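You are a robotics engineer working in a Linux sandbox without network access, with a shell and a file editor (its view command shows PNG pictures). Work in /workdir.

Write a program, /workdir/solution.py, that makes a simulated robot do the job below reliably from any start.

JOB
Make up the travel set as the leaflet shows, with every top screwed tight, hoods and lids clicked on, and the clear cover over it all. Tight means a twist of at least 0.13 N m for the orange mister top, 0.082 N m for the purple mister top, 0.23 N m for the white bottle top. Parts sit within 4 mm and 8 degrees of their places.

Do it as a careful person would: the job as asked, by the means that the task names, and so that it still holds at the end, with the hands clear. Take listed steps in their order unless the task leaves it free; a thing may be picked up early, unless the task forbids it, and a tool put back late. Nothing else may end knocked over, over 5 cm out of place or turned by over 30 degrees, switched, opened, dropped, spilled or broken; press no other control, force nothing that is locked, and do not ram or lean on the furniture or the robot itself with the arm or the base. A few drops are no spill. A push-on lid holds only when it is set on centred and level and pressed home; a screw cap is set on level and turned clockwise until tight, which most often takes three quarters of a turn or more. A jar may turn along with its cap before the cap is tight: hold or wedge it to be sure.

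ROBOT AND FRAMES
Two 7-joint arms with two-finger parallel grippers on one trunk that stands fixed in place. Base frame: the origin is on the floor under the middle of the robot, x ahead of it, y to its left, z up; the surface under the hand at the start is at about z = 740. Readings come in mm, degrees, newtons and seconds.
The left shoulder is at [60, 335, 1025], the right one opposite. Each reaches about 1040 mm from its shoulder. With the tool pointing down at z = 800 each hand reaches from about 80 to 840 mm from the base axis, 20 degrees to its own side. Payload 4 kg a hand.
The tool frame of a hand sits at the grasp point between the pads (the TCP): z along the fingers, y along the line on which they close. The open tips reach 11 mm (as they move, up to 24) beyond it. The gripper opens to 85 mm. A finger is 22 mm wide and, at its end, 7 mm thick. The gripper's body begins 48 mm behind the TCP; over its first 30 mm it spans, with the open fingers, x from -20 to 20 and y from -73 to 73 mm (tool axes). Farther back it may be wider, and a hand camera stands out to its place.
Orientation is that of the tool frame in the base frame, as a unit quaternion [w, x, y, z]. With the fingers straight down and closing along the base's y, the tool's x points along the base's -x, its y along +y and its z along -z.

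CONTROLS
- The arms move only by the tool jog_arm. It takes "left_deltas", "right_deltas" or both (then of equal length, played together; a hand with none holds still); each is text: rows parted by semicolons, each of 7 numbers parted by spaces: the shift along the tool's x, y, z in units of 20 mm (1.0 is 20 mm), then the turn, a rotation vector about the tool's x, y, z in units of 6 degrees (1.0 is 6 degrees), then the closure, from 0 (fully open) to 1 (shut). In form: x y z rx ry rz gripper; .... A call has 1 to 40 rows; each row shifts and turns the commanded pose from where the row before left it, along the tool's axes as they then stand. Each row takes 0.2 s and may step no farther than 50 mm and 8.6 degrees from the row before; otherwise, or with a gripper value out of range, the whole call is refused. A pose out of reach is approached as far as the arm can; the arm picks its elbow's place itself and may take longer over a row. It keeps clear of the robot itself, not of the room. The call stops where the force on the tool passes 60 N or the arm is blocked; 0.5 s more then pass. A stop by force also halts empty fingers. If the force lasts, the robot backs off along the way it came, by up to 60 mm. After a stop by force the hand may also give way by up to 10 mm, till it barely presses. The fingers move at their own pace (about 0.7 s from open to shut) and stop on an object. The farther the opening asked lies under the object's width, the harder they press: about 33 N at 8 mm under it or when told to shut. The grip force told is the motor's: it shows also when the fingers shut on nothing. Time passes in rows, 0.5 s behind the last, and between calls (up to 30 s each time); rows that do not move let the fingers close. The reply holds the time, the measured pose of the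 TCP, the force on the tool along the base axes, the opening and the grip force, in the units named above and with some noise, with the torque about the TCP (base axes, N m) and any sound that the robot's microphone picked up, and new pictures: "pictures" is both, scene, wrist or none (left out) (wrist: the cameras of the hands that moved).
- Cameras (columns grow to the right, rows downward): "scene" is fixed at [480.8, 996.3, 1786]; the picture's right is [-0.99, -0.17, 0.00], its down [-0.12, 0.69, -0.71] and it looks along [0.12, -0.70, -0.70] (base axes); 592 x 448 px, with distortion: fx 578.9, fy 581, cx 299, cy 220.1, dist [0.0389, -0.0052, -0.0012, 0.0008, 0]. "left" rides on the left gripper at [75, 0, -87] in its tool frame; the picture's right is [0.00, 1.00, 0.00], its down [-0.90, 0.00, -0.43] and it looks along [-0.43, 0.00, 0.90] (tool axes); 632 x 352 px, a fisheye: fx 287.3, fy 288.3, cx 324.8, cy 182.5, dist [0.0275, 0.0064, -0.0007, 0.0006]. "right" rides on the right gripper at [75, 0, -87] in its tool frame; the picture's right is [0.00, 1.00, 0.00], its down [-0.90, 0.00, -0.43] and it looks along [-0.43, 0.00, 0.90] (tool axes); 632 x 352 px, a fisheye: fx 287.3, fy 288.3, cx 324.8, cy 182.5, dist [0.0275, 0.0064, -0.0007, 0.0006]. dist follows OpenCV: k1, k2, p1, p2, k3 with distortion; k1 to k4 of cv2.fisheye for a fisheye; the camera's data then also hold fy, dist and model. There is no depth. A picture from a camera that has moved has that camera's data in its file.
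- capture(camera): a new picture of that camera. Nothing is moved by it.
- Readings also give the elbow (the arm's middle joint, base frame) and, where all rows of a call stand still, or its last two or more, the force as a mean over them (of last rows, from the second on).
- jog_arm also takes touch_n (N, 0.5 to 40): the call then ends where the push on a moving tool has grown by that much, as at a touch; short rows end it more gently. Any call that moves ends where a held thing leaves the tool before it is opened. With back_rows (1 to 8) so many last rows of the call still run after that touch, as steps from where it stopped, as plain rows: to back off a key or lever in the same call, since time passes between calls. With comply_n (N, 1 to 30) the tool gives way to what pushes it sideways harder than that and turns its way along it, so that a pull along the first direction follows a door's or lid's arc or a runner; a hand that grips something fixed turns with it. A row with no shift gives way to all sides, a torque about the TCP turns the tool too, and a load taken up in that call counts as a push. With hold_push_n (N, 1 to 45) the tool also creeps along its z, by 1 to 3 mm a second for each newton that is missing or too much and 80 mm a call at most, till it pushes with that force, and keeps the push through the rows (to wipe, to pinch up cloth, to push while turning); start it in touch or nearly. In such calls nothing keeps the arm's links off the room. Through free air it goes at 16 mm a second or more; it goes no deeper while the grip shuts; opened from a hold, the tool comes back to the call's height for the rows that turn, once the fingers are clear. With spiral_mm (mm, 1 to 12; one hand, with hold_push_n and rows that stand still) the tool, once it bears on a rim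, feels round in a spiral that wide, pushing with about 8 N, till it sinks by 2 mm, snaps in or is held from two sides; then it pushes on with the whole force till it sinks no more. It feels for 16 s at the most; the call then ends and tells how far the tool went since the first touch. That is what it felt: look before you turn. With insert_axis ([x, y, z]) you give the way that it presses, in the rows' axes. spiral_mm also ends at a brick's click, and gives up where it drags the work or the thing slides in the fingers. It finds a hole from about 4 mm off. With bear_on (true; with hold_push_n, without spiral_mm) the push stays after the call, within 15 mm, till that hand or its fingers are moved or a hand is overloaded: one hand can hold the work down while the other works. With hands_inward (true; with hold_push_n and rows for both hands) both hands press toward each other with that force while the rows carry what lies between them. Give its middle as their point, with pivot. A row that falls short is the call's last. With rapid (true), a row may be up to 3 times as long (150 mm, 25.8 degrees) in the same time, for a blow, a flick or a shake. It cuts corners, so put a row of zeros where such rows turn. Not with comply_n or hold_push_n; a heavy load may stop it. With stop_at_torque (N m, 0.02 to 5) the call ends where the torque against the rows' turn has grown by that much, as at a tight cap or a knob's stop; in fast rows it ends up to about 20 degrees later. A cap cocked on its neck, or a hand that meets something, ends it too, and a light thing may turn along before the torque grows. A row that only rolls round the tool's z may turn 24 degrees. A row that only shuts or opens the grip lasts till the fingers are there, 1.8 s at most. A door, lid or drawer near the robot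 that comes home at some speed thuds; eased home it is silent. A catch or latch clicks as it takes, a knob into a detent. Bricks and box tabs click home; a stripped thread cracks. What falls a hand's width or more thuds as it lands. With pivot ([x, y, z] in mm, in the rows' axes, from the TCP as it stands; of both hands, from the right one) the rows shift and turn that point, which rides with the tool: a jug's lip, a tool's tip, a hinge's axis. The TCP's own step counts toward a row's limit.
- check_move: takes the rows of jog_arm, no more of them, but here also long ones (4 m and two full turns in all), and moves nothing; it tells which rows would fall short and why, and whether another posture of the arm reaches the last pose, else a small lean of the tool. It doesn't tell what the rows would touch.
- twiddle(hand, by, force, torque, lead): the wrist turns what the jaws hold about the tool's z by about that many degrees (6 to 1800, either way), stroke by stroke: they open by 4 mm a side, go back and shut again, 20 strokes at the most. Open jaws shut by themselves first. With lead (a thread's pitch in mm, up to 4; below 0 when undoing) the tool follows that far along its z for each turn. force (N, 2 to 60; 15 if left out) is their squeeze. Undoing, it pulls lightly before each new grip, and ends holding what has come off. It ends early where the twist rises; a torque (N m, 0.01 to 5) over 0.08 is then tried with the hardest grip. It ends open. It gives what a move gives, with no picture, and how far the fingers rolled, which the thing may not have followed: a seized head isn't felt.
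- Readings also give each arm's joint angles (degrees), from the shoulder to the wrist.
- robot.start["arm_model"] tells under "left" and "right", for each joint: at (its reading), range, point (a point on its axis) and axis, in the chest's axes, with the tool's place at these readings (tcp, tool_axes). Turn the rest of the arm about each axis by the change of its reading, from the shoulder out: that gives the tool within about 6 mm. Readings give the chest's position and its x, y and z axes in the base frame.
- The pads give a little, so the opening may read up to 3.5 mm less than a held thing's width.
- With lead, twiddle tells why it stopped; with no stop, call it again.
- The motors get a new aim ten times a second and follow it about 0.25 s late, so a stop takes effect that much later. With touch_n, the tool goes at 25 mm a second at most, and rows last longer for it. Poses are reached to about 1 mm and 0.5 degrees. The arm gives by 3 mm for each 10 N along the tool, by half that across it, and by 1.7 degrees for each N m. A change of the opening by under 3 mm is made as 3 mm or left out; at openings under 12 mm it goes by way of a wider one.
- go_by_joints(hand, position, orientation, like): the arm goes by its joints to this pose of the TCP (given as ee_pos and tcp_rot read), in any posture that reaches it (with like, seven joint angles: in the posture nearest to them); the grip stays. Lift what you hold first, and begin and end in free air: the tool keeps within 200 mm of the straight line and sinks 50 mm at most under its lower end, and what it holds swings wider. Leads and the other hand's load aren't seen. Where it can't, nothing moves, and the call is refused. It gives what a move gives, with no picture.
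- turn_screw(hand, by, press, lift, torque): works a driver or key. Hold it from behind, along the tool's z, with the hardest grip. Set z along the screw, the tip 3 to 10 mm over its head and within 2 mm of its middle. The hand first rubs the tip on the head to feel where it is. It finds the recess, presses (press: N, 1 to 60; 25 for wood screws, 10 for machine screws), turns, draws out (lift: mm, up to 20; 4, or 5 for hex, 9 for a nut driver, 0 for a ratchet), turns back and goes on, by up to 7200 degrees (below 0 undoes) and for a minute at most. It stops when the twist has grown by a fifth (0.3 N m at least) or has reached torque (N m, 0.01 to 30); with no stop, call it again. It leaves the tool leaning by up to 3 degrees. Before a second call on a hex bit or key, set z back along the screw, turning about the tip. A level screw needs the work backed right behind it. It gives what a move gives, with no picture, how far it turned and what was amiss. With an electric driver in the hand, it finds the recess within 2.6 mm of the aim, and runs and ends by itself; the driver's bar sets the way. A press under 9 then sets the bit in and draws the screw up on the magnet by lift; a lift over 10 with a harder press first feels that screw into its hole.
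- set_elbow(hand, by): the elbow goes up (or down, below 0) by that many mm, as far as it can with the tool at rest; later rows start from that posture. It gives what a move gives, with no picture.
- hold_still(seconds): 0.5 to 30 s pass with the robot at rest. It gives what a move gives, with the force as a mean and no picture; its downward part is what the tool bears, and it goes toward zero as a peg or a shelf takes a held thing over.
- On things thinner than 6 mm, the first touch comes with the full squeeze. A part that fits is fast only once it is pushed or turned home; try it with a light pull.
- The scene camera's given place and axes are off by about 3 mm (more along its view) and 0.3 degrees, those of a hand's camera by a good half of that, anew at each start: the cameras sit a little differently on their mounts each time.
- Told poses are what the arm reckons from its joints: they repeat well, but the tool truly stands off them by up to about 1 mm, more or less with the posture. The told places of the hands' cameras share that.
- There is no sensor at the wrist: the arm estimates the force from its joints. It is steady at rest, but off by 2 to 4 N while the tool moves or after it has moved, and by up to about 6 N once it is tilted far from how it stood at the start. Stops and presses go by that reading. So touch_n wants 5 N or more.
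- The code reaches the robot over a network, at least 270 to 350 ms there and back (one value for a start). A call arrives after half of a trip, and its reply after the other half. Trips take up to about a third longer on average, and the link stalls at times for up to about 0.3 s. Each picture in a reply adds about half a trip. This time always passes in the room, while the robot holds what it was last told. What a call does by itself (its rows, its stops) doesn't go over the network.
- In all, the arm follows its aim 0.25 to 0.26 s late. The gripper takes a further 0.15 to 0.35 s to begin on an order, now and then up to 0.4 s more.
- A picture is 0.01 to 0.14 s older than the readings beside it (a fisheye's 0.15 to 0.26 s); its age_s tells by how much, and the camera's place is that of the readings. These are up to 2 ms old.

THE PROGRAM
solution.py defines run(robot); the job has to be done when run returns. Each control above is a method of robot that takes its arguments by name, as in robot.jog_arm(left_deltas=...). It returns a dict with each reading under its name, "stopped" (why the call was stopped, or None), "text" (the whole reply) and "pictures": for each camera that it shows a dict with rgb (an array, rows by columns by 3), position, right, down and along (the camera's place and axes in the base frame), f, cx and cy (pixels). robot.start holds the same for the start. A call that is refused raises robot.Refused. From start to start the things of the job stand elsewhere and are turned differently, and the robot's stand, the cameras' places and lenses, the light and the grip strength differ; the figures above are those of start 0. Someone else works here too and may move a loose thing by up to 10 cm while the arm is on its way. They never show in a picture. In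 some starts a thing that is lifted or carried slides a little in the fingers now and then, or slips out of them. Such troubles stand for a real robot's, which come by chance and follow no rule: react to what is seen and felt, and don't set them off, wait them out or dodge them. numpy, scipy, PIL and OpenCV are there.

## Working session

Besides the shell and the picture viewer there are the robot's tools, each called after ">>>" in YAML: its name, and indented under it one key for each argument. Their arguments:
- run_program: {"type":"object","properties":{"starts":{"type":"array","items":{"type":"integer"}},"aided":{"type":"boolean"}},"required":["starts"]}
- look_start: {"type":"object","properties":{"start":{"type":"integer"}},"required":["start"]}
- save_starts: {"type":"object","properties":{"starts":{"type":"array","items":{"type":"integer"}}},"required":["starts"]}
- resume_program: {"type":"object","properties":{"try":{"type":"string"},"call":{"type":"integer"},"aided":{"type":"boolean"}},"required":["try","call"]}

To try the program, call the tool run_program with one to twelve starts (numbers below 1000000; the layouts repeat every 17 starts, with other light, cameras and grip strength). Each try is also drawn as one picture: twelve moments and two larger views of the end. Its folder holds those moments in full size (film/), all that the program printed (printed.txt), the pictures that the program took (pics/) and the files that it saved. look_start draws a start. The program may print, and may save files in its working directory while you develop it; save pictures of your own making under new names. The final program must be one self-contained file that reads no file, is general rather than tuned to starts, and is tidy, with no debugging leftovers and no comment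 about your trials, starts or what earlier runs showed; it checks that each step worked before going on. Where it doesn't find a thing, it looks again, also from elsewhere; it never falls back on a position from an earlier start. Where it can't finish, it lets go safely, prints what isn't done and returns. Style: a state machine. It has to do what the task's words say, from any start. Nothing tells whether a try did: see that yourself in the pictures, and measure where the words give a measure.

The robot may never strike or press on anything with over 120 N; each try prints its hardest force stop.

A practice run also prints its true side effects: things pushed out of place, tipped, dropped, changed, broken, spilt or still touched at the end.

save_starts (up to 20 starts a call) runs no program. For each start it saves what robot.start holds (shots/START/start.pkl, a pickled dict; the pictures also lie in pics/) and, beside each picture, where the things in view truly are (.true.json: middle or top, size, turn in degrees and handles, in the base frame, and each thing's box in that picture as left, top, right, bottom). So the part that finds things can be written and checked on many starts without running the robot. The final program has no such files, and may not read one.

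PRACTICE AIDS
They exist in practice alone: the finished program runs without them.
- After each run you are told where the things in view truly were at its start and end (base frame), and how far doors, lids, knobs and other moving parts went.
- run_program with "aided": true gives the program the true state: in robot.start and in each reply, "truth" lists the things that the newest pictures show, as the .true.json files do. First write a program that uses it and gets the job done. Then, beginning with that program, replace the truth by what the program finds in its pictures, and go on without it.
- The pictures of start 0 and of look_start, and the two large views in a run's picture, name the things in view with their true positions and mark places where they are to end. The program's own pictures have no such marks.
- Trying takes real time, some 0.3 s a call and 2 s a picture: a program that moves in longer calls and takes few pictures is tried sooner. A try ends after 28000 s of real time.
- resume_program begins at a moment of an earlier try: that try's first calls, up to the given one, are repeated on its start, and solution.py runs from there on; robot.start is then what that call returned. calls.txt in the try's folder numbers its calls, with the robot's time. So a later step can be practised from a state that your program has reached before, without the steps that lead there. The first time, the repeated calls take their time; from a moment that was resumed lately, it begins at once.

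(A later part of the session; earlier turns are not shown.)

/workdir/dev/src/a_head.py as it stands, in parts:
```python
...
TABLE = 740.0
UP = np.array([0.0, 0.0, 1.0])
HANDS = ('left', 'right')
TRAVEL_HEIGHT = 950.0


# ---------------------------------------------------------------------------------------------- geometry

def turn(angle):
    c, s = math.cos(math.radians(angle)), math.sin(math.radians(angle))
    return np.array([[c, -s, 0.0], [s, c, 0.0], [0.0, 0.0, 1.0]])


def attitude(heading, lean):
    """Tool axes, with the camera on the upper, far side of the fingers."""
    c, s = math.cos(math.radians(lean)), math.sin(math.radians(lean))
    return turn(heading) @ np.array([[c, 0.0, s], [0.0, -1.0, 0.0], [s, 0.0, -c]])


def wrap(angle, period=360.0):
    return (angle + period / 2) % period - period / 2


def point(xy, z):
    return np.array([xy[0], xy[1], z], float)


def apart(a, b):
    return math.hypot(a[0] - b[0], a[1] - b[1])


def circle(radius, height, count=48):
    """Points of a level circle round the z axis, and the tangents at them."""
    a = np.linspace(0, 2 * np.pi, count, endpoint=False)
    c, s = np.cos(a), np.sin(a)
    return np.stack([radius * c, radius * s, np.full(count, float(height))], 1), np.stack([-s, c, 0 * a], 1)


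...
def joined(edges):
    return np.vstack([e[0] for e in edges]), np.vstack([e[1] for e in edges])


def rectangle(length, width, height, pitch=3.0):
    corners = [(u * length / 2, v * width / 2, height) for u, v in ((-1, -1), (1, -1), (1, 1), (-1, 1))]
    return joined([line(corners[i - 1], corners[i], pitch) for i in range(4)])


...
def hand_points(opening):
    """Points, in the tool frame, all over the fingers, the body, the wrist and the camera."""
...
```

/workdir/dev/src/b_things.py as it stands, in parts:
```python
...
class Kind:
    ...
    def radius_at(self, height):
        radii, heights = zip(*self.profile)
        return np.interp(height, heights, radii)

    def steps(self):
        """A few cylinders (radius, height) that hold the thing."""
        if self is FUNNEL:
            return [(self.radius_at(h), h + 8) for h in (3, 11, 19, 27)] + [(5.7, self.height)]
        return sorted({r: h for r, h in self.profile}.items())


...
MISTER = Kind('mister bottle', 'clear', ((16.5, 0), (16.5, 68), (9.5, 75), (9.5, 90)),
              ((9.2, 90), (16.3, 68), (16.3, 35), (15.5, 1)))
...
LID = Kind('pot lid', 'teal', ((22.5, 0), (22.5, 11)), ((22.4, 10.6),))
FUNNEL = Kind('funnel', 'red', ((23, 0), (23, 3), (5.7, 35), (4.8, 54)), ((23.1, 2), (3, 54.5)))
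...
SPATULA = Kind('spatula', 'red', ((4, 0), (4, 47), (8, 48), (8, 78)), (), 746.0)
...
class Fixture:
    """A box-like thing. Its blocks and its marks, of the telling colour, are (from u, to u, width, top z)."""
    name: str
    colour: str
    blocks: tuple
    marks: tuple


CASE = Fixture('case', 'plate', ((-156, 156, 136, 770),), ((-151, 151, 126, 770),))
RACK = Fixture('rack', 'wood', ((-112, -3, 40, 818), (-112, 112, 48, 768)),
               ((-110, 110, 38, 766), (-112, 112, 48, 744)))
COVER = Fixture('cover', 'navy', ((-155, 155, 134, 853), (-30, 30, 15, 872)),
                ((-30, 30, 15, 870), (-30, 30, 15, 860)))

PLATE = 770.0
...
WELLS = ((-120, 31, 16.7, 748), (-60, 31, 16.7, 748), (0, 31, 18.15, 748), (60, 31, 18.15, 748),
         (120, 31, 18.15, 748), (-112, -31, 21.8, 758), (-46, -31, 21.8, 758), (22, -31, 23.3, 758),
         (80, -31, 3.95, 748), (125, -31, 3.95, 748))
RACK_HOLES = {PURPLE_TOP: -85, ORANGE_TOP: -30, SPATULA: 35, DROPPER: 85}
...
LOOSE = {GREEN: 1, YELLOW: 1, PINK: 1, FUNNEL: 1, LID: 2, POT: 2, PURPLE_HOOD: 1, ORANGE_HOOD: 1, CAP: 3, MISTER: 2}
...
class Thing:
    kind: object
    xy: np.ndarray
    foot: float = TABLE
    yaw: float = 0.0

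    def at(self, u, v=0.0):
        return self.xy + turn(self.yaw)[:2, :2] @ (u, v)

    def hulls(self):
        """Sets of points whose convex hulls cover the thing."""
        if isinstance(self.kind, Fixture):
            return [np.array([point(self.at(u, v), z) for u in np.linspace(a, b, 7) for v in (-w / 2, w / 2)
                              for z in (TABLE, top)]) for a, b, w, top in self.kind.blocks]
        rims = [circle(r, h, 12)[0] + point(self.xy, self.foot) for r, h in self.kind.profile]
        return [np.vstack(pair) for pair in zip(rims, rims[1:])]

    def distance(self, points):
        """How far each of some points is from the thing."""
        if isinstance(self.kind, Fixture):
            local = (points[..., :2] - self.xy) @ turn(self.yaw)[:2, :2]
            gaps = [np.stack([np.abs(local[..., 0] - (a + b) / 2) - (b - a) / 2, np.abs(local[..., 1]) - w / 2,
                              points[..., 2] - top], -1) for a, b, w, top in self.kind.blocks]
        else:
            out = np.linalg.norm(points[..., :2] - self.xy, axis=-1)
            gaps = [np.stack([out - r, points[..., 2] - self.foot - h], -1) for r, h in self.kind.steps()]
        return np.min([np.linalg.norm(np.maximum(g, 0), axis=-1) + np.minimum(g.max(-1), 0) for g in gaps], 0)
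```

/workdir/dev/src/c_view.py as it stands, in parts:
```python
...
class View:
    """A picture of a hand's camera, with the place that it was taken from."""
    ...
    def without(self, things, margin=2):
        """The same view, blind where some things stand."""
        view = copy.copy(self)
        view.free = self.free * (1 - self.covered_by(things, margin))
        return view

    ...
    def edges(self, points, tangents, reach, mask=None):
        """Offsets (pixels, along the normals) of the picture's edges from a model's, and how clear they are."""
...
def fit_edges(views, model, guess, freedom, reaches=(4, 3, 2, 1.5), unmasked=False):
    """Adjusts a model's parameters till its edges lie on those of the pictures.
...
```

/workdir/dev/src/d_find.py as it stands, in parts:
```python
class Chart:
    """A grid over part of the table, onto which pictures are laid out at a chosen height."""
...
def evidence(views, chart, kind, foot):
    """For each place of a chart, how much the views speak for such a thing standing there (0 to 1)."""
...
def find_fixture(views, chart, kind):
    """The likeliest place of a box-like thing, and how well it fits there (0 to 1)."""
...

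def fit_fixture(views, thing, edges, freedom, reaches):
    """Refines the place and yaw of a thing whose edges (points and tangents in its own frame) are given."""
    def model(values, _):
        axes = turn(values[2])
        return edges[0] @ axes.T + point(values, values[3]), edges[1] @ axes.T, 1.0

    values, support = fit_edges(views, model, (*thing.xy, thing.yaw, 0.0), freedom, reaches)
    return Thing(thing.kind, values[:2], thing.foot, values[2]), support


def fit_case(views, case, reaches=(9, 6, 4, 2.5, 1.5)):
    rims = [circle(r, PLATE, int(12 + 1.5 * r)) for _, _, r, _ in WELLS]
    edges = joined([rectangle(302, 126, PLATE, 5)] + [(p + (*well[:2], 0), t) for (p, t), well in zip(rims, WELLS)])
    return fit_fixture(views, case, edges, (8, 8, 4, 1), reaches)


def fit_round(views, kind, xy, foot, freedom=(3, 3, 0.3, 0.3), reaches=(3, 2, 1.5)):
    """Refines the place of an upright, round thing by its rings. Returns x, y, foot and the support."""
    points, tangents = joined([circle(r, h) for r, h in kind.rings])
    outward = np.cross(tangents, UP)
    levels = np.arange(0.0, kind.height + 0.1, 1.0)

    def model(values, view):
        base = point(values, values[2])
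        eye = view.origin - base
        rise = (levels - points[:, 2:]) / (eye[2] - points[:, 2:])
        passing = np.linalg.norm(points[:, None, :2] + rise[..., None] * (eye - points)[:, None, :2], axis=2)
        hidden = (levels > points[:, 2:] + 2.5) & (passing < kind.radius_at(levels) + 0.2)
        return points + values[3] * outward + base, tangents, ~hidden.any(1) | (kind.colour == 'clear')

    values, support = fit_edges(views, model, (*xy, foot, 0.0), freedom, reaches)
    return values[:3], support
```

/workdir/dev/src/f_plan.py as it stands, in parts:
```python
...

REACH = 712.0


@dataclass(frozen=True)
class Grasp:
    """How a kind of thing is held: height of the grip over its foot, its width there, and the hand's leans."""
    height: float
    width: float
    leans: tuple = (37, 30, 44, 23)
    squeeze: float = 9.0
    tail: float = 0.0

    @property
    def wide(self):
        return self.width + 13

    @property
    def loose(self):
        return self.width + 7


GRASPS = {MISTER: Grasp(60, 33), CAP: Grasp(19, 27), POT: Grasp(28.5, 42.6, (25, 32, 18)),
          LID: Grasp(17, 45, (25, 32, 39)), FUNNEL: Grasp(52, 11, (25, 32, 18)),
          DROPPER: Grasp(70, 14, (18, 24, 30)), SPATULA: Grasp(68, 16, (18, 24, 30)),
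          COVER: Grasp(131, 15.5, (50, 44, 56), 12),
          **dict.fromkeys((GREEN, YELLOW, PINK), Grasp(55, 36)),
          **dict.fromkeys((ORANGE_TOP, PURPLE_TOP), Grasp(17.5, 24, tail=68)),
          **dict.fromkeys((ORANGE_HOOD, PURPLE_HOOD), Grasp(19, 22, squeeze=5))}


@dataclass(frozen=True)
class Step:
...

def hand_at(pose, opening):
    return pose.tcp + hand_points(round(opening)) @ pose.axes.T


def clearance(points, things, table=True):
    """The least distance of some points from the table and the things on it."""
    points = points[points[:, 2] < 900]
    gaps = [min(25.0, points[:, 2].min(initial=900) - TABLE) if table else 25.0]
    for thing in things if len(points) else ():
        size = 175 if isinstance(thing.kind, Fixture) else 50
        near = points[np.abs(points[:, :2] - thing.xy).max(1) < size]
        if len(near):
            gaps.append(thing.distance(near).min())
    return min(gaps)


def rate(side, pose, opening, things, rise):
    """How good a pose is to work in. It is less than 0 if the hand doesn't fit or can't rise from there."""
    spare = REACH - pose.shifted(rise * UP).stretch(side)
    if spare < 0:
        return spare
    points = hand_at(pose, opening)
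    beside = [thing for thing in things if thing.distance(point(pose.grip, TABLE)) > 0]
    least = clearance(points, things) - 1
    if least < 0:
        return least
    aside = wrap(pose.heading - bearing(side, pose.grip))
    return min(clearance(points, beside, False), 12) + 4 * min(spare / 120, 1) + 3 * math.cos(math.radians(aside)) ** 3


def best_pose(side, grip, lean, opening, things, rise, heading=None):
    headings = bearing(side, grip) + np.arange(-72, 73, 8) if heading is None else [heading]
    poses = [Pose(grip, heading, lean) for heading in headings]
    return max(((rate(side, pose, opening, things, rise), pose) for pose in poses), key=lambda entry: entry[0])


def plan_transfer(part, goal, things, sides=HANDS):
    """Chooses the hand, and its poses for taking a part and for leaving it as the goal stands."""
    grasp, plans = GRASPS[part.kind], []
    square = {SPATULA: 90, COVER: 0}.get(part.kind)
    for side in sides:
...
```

```bash
cd /workdir; python - <<'E'
# ---- things
p='dev/src/b_things.py'; s=open(p).read()
s=s.replace('''    def steps(self):
''','''    def edges(self):
        if self is SPATULA:
            return rectangle(16, 3, self.height, 1.0)
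        return joined([circle(r, h) for r, h in self.rings])

    def steps(self):
''')
s=s.replace('''    marks: tuple

''','''    marks: tuple
    foot: float = TABLE

    @property
    def height(self):
        return max(top for *_, top in self.blocks) - TABLE

''',1)
s=s.replace('''    yaw: float = 0.0

    def at(self, u, v=0.0):
        return self.xy + turn(self.yaw)[:2, :2] @ (u, v)
''','''    yaw: float = 0.0
    axis: tuple = (0.0, 0.0, 1.0)

    @property
    def top(self):
        return self.centre(self.kind.height)

    def centre(self, height=0.0):
        return point(self.xy, self.foot) + height * np.array(self.axis)

    def at(self, u, v=0.0):
        return self.xy + turn(self.yaw)[:2, :2] @ (u, v)
''')
s=s.replace('''                              for z in (TABLE, top)]) for a, b, w, top in self.kind.blocks]''','''                              for z in (self.foot, self.foot + top - TABLE)]) for a, b, w, top in self.kind.blocks]''')
s=s.replace("circle(r, h, 12)[0] + point(self.xy, self.foot) for","circle(r, 0, 12)[0] + self.centre(h) for")
s=s.replace("points[..., 2] - top], -1) for a, b, w, top","points[..., 2] - top - self.foot + TABLE], -1) for a, b, w, top")
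open(p,'w').write(s)

# ---- find
p='dev/src/d_find.py'; s=open(p).read()
i=s.index('def fit_fixture')
s=s[:i]+'''def fit_case(views, case, reaches=(9, 6, 4, 2.5, 1.5)):
    """Refines the place of the case by its plate and its wells. Returns it with the support."""
    rims = [circle(r, PLATE, int(12 + 1.5 * r)) for _, _, r, _ in WELLS]
    points, tangents = joined([rectangle(302, 126, PLATE, 5)]
                              + [(p + (*well[:2], 0), t) for (p, t), well in zip(rims, WELLS)])

    def model(values, _):
        axes = turn(values[2])
        return points @ axes.T + point(values, values[3]), tangents @ axes.T, 1.0

    values, support = fit_edges(views, model, (*case.xy, case.yaw, 0.0), (8, 8, 4, 1), reaches)
    return Thing(CASE, values[:2], TABLE, values[2]), support


def fit_part(view, part, freedom, reaches=(3, 2, 1.5), heading=0.0, pivot=0.0):
    """Refines the place of a part by its edges. Returns it with the support.

    freedom is how far it may be expected to shift and to turn, about the point at the height of the pivot,
    along and about three axes: that of the heading, that across it and the vertical.
    """
    kind, frame = part.kind, turn(heading)
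    points, tangents = rectangle(60, 15, kind.height, 1.5) if kind is COVER else kind.edges()
    outward = np.cross(tangents, UP)
    levels = np.arange(0.0, kind.height + 0.1, 1.0)
    tilted = Rotation.from_rotvec(np.cross(UP, part.axis)).as_matrix()

    def placement(values):
        axes = (Rotation.from_rotvec(frame @ (*values[3:5], 0), degrees=True).as_matrix()
                @ tilted @ turn(part.yaw + values[5]))
        return part.centre(pivot) + frame @ values[:3] - pivot * axes[:, 2], axes

    def model(values, _):
        foot, axes = placement(values)
        shown = 1.0
        if kind not in (COVER, SPATULA, MISTER):
            eye = (view.origin - foot) @ axes
            rise = (levels - points[:, 2:]) / (eye[2] - points[:, 2:])
            passing = np.linalg.norm(points[:, None, :2] + rise[..., None] * (eye - points)[:, None, :2], axis=2)
            shown = ~((levels > points[:, 2:] + 2.5) & (passing < kind.radius_at(levels) + 0.2)).any(1)
        return (points + values[6] * outward) @ axes.T + foot, tangents @ axes.T, shown

    spin = freedom[5] if kind in (COVER, SPATULA) else 0.01
    values, support = fit_edges([view], model, np.zeros(7), (*freedom[:5], spin, 0.3), reaches)
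    foot, axes = placement(values)
    return Thing(kind, foot[:2], foot[2], part.yaw + values[5], tuple(axes[:, 2])), support


class Table:
    """What is known of the things on the table."""

    WHOLE = Chart((480, -500), (960, 620), 3)
    FRONT = Chart((490, -480), (860, 440), 2)

    def __init__(self):
        self.case = self.rack = None
        self.loose, self.placed, self.refuted = [], [], []

    def things(self, without=None):
        things = [self.case, self.rack] + self.loose + [thing for _, thing in self.placed]
        return [thing for thing in things if thing is not None and thing is not without]

    def in_well(self, well):
        return [thing for at, thing in self.placed if at == well]

    def well(self, well):
        return self.case.xy if well is None else self.case.at(*WELLS[well][:2])

    def move_case(self, case):
        self.case = case
        for well, thing in self.placed:
            thing.xy, thing.axis = self.well(well), tuple(UP)

    def find_case(self, views, chart):
        rough, _ = find_fixture(views, chart, CASE)
        near = sorted(views, key=lambda view: apart(view.origin, rough.xy))[:4]
        yaws = [self.case.yaw + wrap(rough.yaw - self.case.yaw, 180)] if self.case else [rough.yaw, rough.yaw - 180]
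        case, support = max((fit_case(near, Thing(CASE, rough.xy, TABLE, yaw)) for yaw in yaws), key=lambda fit: fit[1])
        if support < 0.3:
            raise Trouble('the case is not to be seen')
        self.move_case(case)

    def refine_case(self, view):
        """Brings the place of the case up to date from a close view."""
        clear = view.without([thing for _, thing in self.placed], 1)
        case, support = fit_case([clear], self.case)
        if support < 0.5:
            self.find_case([view], Chart.around(self.case.xy, 290, 3))
            case, support = fit_case([view.without([thing for _, thing in self.placed], 1)], self.case)
        if support < 0.4:
            raise Trouble('the case is not to be seen')
        self.move_case(case)

    def read(self, views, wanted):
        """Finds the case, the rack and the parts that are still wanted (a list of kinds)."""
        self.find_case(views, self.WHOLE)
        self.loose = []
        views = [view.without(self.things(self.rack)) for view in views]
        self._find_rack(views, [kind for kind in RACK_HOLES if kind in wanted])
        cover, score = find_fixture(views, self.WHOLE, COVER)
        views = [view.without([self.rack] + self.loose) for view in views]
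        if score > 0.15:
            self.loose.append(cover)
        for kind in LOOSE:
            if kind is MISTER and score > 0.15:
                views = [view.without([cover]) for view in views]
            found = self._find_loose(views, kind, wanted.count(kind)) if kind in wanted else []
            self.loose += found
            views = [view.without(found) for view in views]

    def _find_rack(self, views, contents):
        rack, _ = find_fixture(views, self.WHOLE, RACK)
        if self.rack:
            yaws = [self.rack.yaw + wrap(rack.yaw - self.rack.yaw, 180)]
        else:
            yaws = [rack.yaw, rack.yaw - 180]
        options = []
        for turned in (Thing(RACK, rack.xy, TABLE, yaw) for yaw in yaws):
            charts = [Chart.around(turned.at(RACK_HOLES[kind]), 14, 1) for kind in contents]
            peaks = [chart.peaks(evidence(views, chart, kind, kind.foot), 1, 1)[0] for chart, kind in zip(charts, contents)]
            found = [Thing(kind, xy, kind.foot, turned.yaw) for kind, (xy, score) in zip(contents, peaks) if score > 0.05]
            options.append((sum(score for _, score in peaks), turned, found))
        _, self.rack, found = max(options, key=lambda option: option[0])
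        self.loose += found

    def _find_loose(self, views, kind, count):
        chart = self.FRONT
        score = evidence(views, chart, kind, TABLE)
        ground = np.stack([chart.x, chart.y, np.full_like(chart.x, TABLE + 1)], -1)
        for thing in self.things():
            score[thing.distance(ground) < kind.radius - 5] = 0
        for other, xy in self.refuted:
            score[np.hypot(chart.x - xy[0], chart.y - xy[1]) < 15] *= 0.3 if other is kind else 1
        return [Thing(kind, xy) for xy, value in chart.peaks(score, count, 2 * kind.radius - 2) if value > 0.04]

    def disturbed(self, view):
        """Whether a loose thing near the hand stands elsewhere than it did."""
        for thing in self.loose:
            if thing.kind is not COVER and apart(thing.xy, view.origin) < 200:
                chart = Chart.around(thing.xy, 135, 2.5)
                score = evidence([view.without(self.things(thing))], chart, thing.kind, thing.foot)
                away = np.hypot(chart.x - thing.xy[0], chart.y - thing.xy[1])
                if score[away < 112].max() > max(0.1, 3 * score[away < 9].max()):
                    return True
        return False

    def locate(self, view, part):
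        """Measures the place of a standing part in a close view."""
        if part.kind is COVER:
            rough, score = find_fixture([view], Chart.around(part.xy, 70, 1.5), COVER)
            rough.yaw = part.yaw + wrap(rough.yaw - part.yaw, 180)
        else:
            chart = Chart.around(part.xy, 20 + part.kind.radius, 1)
            score = evidence([view], chart, part.kind, part.foot)
            (xy, score), = chart.peaks(score * (np.hypot(chart.x - part.xy[0], chart.y - part.xy[1]) < 16), 1, 1)
            rough = Thing(part.kind, xy, part.foot, part.yaw)
        found, support = fit_part(view, rough, (3, 3, 0.3, 0.1, 0.1, 5), (5, 3, 2, 1.5))
        if score < 0.05 or support < 0.25:
            self.refuted.append((part.kind, part.xy))
            raise Trouble('the %s is not where it was seen' % part.kind.name)
        part.xy, part.yaw = found.xy, found.yaw
'''
open(p,'w').write(s)

p='dev/src/a_head.py'; s=open(p).read()
s=s.replace('''TRAVEL_HEIGHT = 950.0

''','''TRAVEL_HEIGHT = 950.0


class Trouble(Exception):
    """A step did not go as it should."""

''')
open(p,'w').write(s)
E
cat > dev/src/e_arm.py <<'E'


# ------------------------------------------------------------------------------------------------ moving

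GRIP_DEPTH = 12.0
SHOULDERS = {'left': np.array([60.0, 335.0, 1025.0]), 'right': np.array([60.0, -335.0, 1025.0])}
REACH, FULL_REACH = 712.0, 724.0


def bearing(side, xy):
    return math.degrees(math.atan2(xy[1] - SHOULDERS[side][1], xy[0] - SHOULDERS[side][0]))


@dataclass(frozen=True, eq=False)
class Pose:
    """Where the point between the finger tips is, and the hand's attitude."""
    grip: np.ndarray
    heading: float
    lean: float

    @classmethod
    def of(cls, tcp, axes):
        _, y, z = axes.T
        heading = math.degrees(math.atan2(y[0], -y[1]))
        return cls(tcp + GRIP_DEPTH * z, heading, math.degrees(math.atan2(z @ turn(heading)[:, 0], -z[2])))

    @property
    def axes(self):
        return attitude(self.heading, self.lean)

    @property
    def tcp(self):
        return self.grip - GRIP_DEPTH * self.axes[:, 2]

    @property
    def ahead(self):
        return turn(self.heading)[:, 0]

    def shifted(self, shift):
        return Pose(self.grip + shift, self.heading, self.lean)

    def over(self, xy):
        return Pose(point(xy, self.grip[2]), self.heading, self.lean)

    def at_height(self, z):
        return Pose(point(self.grip, z), self.heading, self.lean)

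    def toward(self, other, share):
        return Pose(self.grip + share * (other.grip - self.grip),
                    self.heading + share * wrap(other.heading - self.heading),
                    self.lean + share * (other.lean - self.lean))

    def arm_line(self, side):
        """From a shoulder to the wrist."""
        return self.tcp - 309.5 * self.axes[:, 2] - SHOULDERS[side]

    def stretch(self, side):
        return np.linalg.norm(self.arm_line(side))

    def within_reach(self, side):
        """The same pose, drawn toward the shoulder as far as need be."""
        x, y, z = self.arm_line(side)
        share = min(1.0, math.sqrt(REACH ** 2 - z ** 2) / math.hypot(x, y))
        return self.shifted((share - 1) * np.array([x, y, 0.0]))


PARKED = {'left': Pose(np.array([400.0, 450.0, 1040.0]), 20, 10),
          'right': Pose(np.array([400.0, -450.0, 1040.0]), -20, 10)}


class Arm:
    """One arm with its gripper and camera. It keeps track of the pose that it was last told."""

    def __init__(self, robot, side, reading):
        self.robot, self.side, self.reading = robot, side, reading
        self.width = min(85.0, self.opening)
        self.told_tcp, self.told_axes = self.tcp, self.axes
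        self.parked = False
        self.camera_offset, self.white = np.zeros(3), None

    def read(self, name):
        return np.array(self.reading['%s_%s' % (self.side, name)], float)

    @property
    def tcp(self):
        return self.read('ee_pos')

    @property
    def axes(self):
        return Rotation.from_quat(np.roll(self.read('tcp_rot'), -1)).as_matrix()

    @property
    def pose(self):
        return Pose.of(self.tcp, self.axes)

    @property
    def told(self):
        return Pose.of(self.told_tcp, self.told_axes)

    @property
    def opening(self):
        return float(self.read('opening'))

    @property
    def push(self):
        return self.read('wrist_force')[2]

    @property
    def holding(self):
        return self.opening > self.width + 1.8

    def twist(self, xy):
        """The torque on the hand about a vertical line, in N m."""
        return (self.read('moment') + np.cross(self.tcp - point(xy, 0), self.read('wrist_force')) / 1000)[2]

    def heard(self, *sounds):
        lines = [text for text in self.reading['text'].splitlines() if text.startswith('heard')]
        return any(sound in text for text in lines for sound in sounds)

    def resync(self, share=1.0):
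        """Takes the measured pose for the told one, so that the next move makes up for the difference."""
        error = Rotation.from_matrix(self.axes @ self.told_axes.T).as_rotvec()
        self.told_tcp = self.told_tcp + share * (self.tcp - self.told_tcp)
        self.told_axes = Rotation.from_rotvec(share * error).as_matrix() @ self.told_axes

    def _note(self, reply):
        self.reading.clear()
        self.reading.update(reply)

    def move(self, *stages, pace=35.0, swing=7.5, rest=0, **options):
        """Goes through stages, each a pose or an opening. Returns whether a touch, if allowed for, ended the move."""
        self.parked = False
        rows = []
        for stage in stages:
            if isinstance(stage, Pose):
                start = self.told
                angle = math.hypot(wrap(stage.heading - start.heading), stage.lean - start.lean)
                count = max(1, math.ceil(max(np.linalg.norm(stage.grip - start.grip) / pace, angle / swing)))
                rows += [self._row(start.toward(stage, (i + 1) / count)) for i in range(count)]
            else:
                self.width = min(85.0, max(0.0, stage))
                rows.append(self._row())
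        rows += [self._row()] * rest
        for first in range(0, len(rows), 40):
            self._note(self.robot.jog_arm(**{self.side + '_deltas': '; '.join(rows[first:first + 40])}, **options))
            stopped = self.reading['stopped']
            if stopped or 'out of reach' in self.reading['text']:
                self.resync()
                if stopped and options.keys() & {'touch_n', 'spiral_mm'} and 'held thing left' not in stopped:
                    return True
                raise Trouble('the %s arm stopped: %s' % (self.side, stopped or 'out of reach'))
        return False

    def _row(self, pose=None):
        row = np.zeros(6)
        if pose is not None:
            row[:3] = self.told_axes.T @ (pose.tcp - self.told_tcp) / 20
            row[3:] = Rotation.from_matrix(self.told_axes.T @ pose.axes).as_rotvec(degrees=True) / 6
            self.told_tcp, self.told_axes = pose.tcp, pose.axes
        return ' '.join('%.5f' % value for value in (*row, 1 - self.width / 85))

    def line_up(self, pose, tolerance, spot=(0.0, 0.0, GRIP_DEPTH)):
        """Comes down to a pose again and again, till a spot (tool frame) is where it should be, seen from above."""
        for _ in range(6):
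            self.move(pose.shifted(8 * UP), pose, pace=8)
            if apart(self.tcp + self.axes @ spot, pose.tcp + pose.axes @ spot) < tolerance:
                return
            self.resync(0.75)

    def rise(self):
        """Goes straight up out of the work, and on to the height at which nothing is in the way."""
        self.resync()
        if self.told.grip[2] < TRAVEL_HEIGHT - 5:
            heights = np.arange(self.told.grip[2], TRAVEL_HEIGHT, 30)[1:]
            self.move(*(self.told.at_height(z).within_reach(self.side) for z in (*heights, TRAVEL_HEIGHT)))

    def travel(self, pose):
        """A long move of the empty hand through free air, into a posture that suits the work."""
        self.rise()
        self.parked = False
        pose = pose.within_reach(self.side)
        first_joint = (1 if self.side == 'right' else -1) * bearing(self.side, pose.grip) - 35
        self._note(self.robot.go_by_joints(
            hand=self.side, position=pose.tcp.tolist(), like=[first_joint, 40, -60, 100, 70, 45, -60],
            orientation=np.roll(Rotation.from_matrix(pose.axes).as_quat(), 1).tolist()))
        self.resync()
        if self.reading['stopped']:
            raise Trouble('the %s arm stopped: %s' % (self.side, self.reading['stopped']))

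    def park(self):
        if not self.parked:
            self.travel(PARKED[self.side])
            self.parked = True

    def look(self, *stages):
        """Takes a picture, at rest at the end of a move."""
        self.move(*stages, rest=2, pictures='wrist')
        pictures = self.reading.get('pictures') or {}
        if self.side not in pictures:
            pictures = self.robot.capture(camera=self.side)['pictures']
        return View(pictures[self.side], self.tcp, self.axes, self.opening, self.camera_offset, self.white)
E
sed -n '/^def hand_at/,$p' dev/src/f_plan.py | head -5 >/dev/null; python - <<'E'
p='/workdir/dev/src/f_plan.py'; s=open(p).read()
s=s.replace("REACH = 712.0\n\n\n","")
i=s.index('def hand_at')
s=s[:i]+'''def hand_at(pose, opening):
    return pose.tcp + hand_points(round(opening)) @ pose.axes.T


def clearance(points, things, floor=TABLE):
    """The least distance of some points from the table and the things on it."""
    points = points[points[:, 2] < 900]
    gaps = [25.0, points[:, 2].min(initial=900) - floor]
    for thing in things:
        near = points[np.abs(points[:, :2] - thing.xy).max(1) < (175 if isinstance(thing.kind, Fixture) else 50)]
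        gaps.append(thing.distance(near).min(initial=25))
    return min(gaps)


def around(xy, things):
    """The things other than the part that stands at a place."""
    return [thing for thing in things if apart(thing.xy, xy) > 8 or thing.kind in (CASE, RACK)]


def rate(side, pose, opening, things, rise):
    """How good a pose is to work in. It is less than 0 if the hand doesn't fit or can't rise from there."""
    spare = min(REACH - pose.stretch(side), FULL_REACH - pose.shifted(rise * UP).stretch(side))
    if spare < 0:
        return spare
    points = hand_at(pose, opening)
    least = clearance(points, things) - 1
    if least < 0:
        return least
    beside = [thing for thing in things if thing.distance(point(pose.grip, TABLE)) > 0]
    aside = wrap(pose.heading - bearing(side, pose.grip))
    return min(clearance(points, beside, 0), 12) + 4 * min(spare / 120, 1) + 3 * math.cos(math.radians(aside)) ** 3


def best_pose(side, thing, lean, opening, things):
    """The best pose of a hand on a standing thing, with its rating."""
    grasp = GRASPS[thing.kind]
    grip = point(thing.xy, thing.foot + grasp.height)
    headings = bearing(side, grip) + np.arange(-72, 73, 8)
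    if thing.kind in (SPATULA, COVER):
        square = thing.yaw + (90 if thing.kind is SPATULA else 0)
        headings = [bearing(side, grip) + wrap(square - bearing(side, grip), 180)]
    rise = (1005 - grip[2]) if thing.kind is COVER else 60 + 0.6 * grasp.tail
    others = around(thing.xy, things)
    poses = [Pose(grip, heading, lean) for heading in headings]
    return max(((rate(side, pose, opening, others, rise), pose) for pose in poses), key=lambda entry: entry[0])


def plan_transfer(part, goal, things):
    """Chooses the hand, and its poses for taking a part and for leaving it as the goal stands. None if there is none."""
    grasp, plans = GRASPS[part.kind], []
    things = [thing for thing in things if thing is not part]
    for side in HANDS:
        for rank, lean in enumerate(grasp.leans):
            first, take = best_pose(side, part, lean, grasp.wide, things)
            second, leave = best_pose(side, goal, lean, grasp.loose, things) if first >= 0 else (-1, None)
            if second >= 0:
                plans.append((min(first, second) + 0.3 * max(first, second) - 1.5 * rank, side, take, leave))
    return max(plans, key=lambda plan: plan[0])[1:] if plans else None


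def free_spots(part, things):
    """The part, imagined at the roomiest free places of the table's front, the best first."""
    spots = []
    for x in range(545, 680, 15):
        for y in range(-300, 301, 30):
            for yaw in ((0, -45, -90) if part.kind is COVER else (part.yaw,)):
                spot = Thing(part.kind, np.array([x, y], float), TABLE, yaw)
                outline = np.vstack(spot.hulls())
                room = min([outline[:, 0].min() - 490] + [thing.distance(outline).min() for thing in things
                                                          if thing is not part])
                if room > 12:
                    spots.append((min(room, 50) - 0.03 * apart(spot.xy, part.xy), spot))
    return [spot for _, spot in sorted(spots, key=lambda entry: -entry[0])]


def clear_height(start, end, opening, things, load=None, margin=10):
    """The lowest height, from that of the end on, at which the hand and its load (tool frame) get from start to end."""
    shares = np.linspace(0, 1, 2 + int(apart(start.grip, end.grip) / 15 + abs(wrap(end.heading - start.heading)) / 8))
    height = end.grip[2]
    for pose in (start.toward(end, share) for share in shares):
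        while height < 1020:
            level = pose.at_height(height)
            points = [hand_at(level, opening)] + ([] if load is None else [level.tcp + load @ level.axes.T])
            if clearance(np.vstack(points), things) >= margin:
                break
            height += 3
    return height


def plan_screwing(top, case, things):
    """Chooses the hand that turns a top and the ends of its stroke, and the other hand's pose on the bottle."""
    grasp, plans = GRASPS[top.kind], []
    others = around(top.xy, things)
    across = wrap(case.yaw + 90, 180)
    for side, away in (('left', 1), ('right', -1)):
        holds = [Pose(point(top.xy, 795), across + away * angle, 70) for angle in range(20, -11, -5)]
        holds = [pose.shifted(-HOLD_BACK * pose.ahead) for pose in holds]
        hold = next((pose for pose in holds if clearance(hand_at(pose, 45), others) > 4), None)
        if hold is None:
            continue
        other_hand = cKDTree(hand_at(hold, 36))
        for lean in (40, 46, 52, 58):
            stroke = []
            for heading in np.sort(hold.heading - away * np.arange(68, 121, 2.5))[::-1]:
                pose = Pose(point(top.xy, top.foot + grasp.height), heading, lean)
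                points = hand_at(pose.shifted(-4 * UP), grasp.loose)
                fits = (pose.shifted(20 * UP).stretch(side) < REACH and clearance(points, others) > 4
                        and other_hand.query(points, distance_upper_bound=20)[0].min() > 8)
                stroke = stroke + [pose] if fits else []
                if len(stroke) > 4:
                    plans.append((len(stroke) - 0.1 * lean, side, stroke[0], stroke[-1], hold))
    if not plans:
        raise Trouble('the hands have no room to screw on the ' + top.kind.name)
    return max(plans, key=lambda plan: plan[0])[1:]
'''
s=s.replace("leans: tuple = (37, 30, 44, 23)","leans: tuple = (37, 30, 44, 23, 14, 5)").replace("(25, 32, 18)),\n          LID: Grasp(17, 45, (25, 32, 39)), FUNNEL: Grasp(52, 11, (25, 32, 18))","(25, 32, 18, 8)),\n          LID: Grasp(17, 45, (25, 32, 39, 15, 5)), FUNNEL: Grasp(52, 11, (25, 32, 18, 8))")
s=s.replace('''Grasp(19, 22, squeeze=5))}
''','''Grasp(19, 22, squeeze=5))}
# The hand that holds a bottle in its well does so with the very tips, this far short of the bottle's axis.
HOLD_BACK = 4.0
''')
open(p,'w').write(s)
E
```

```text
(no output)
```

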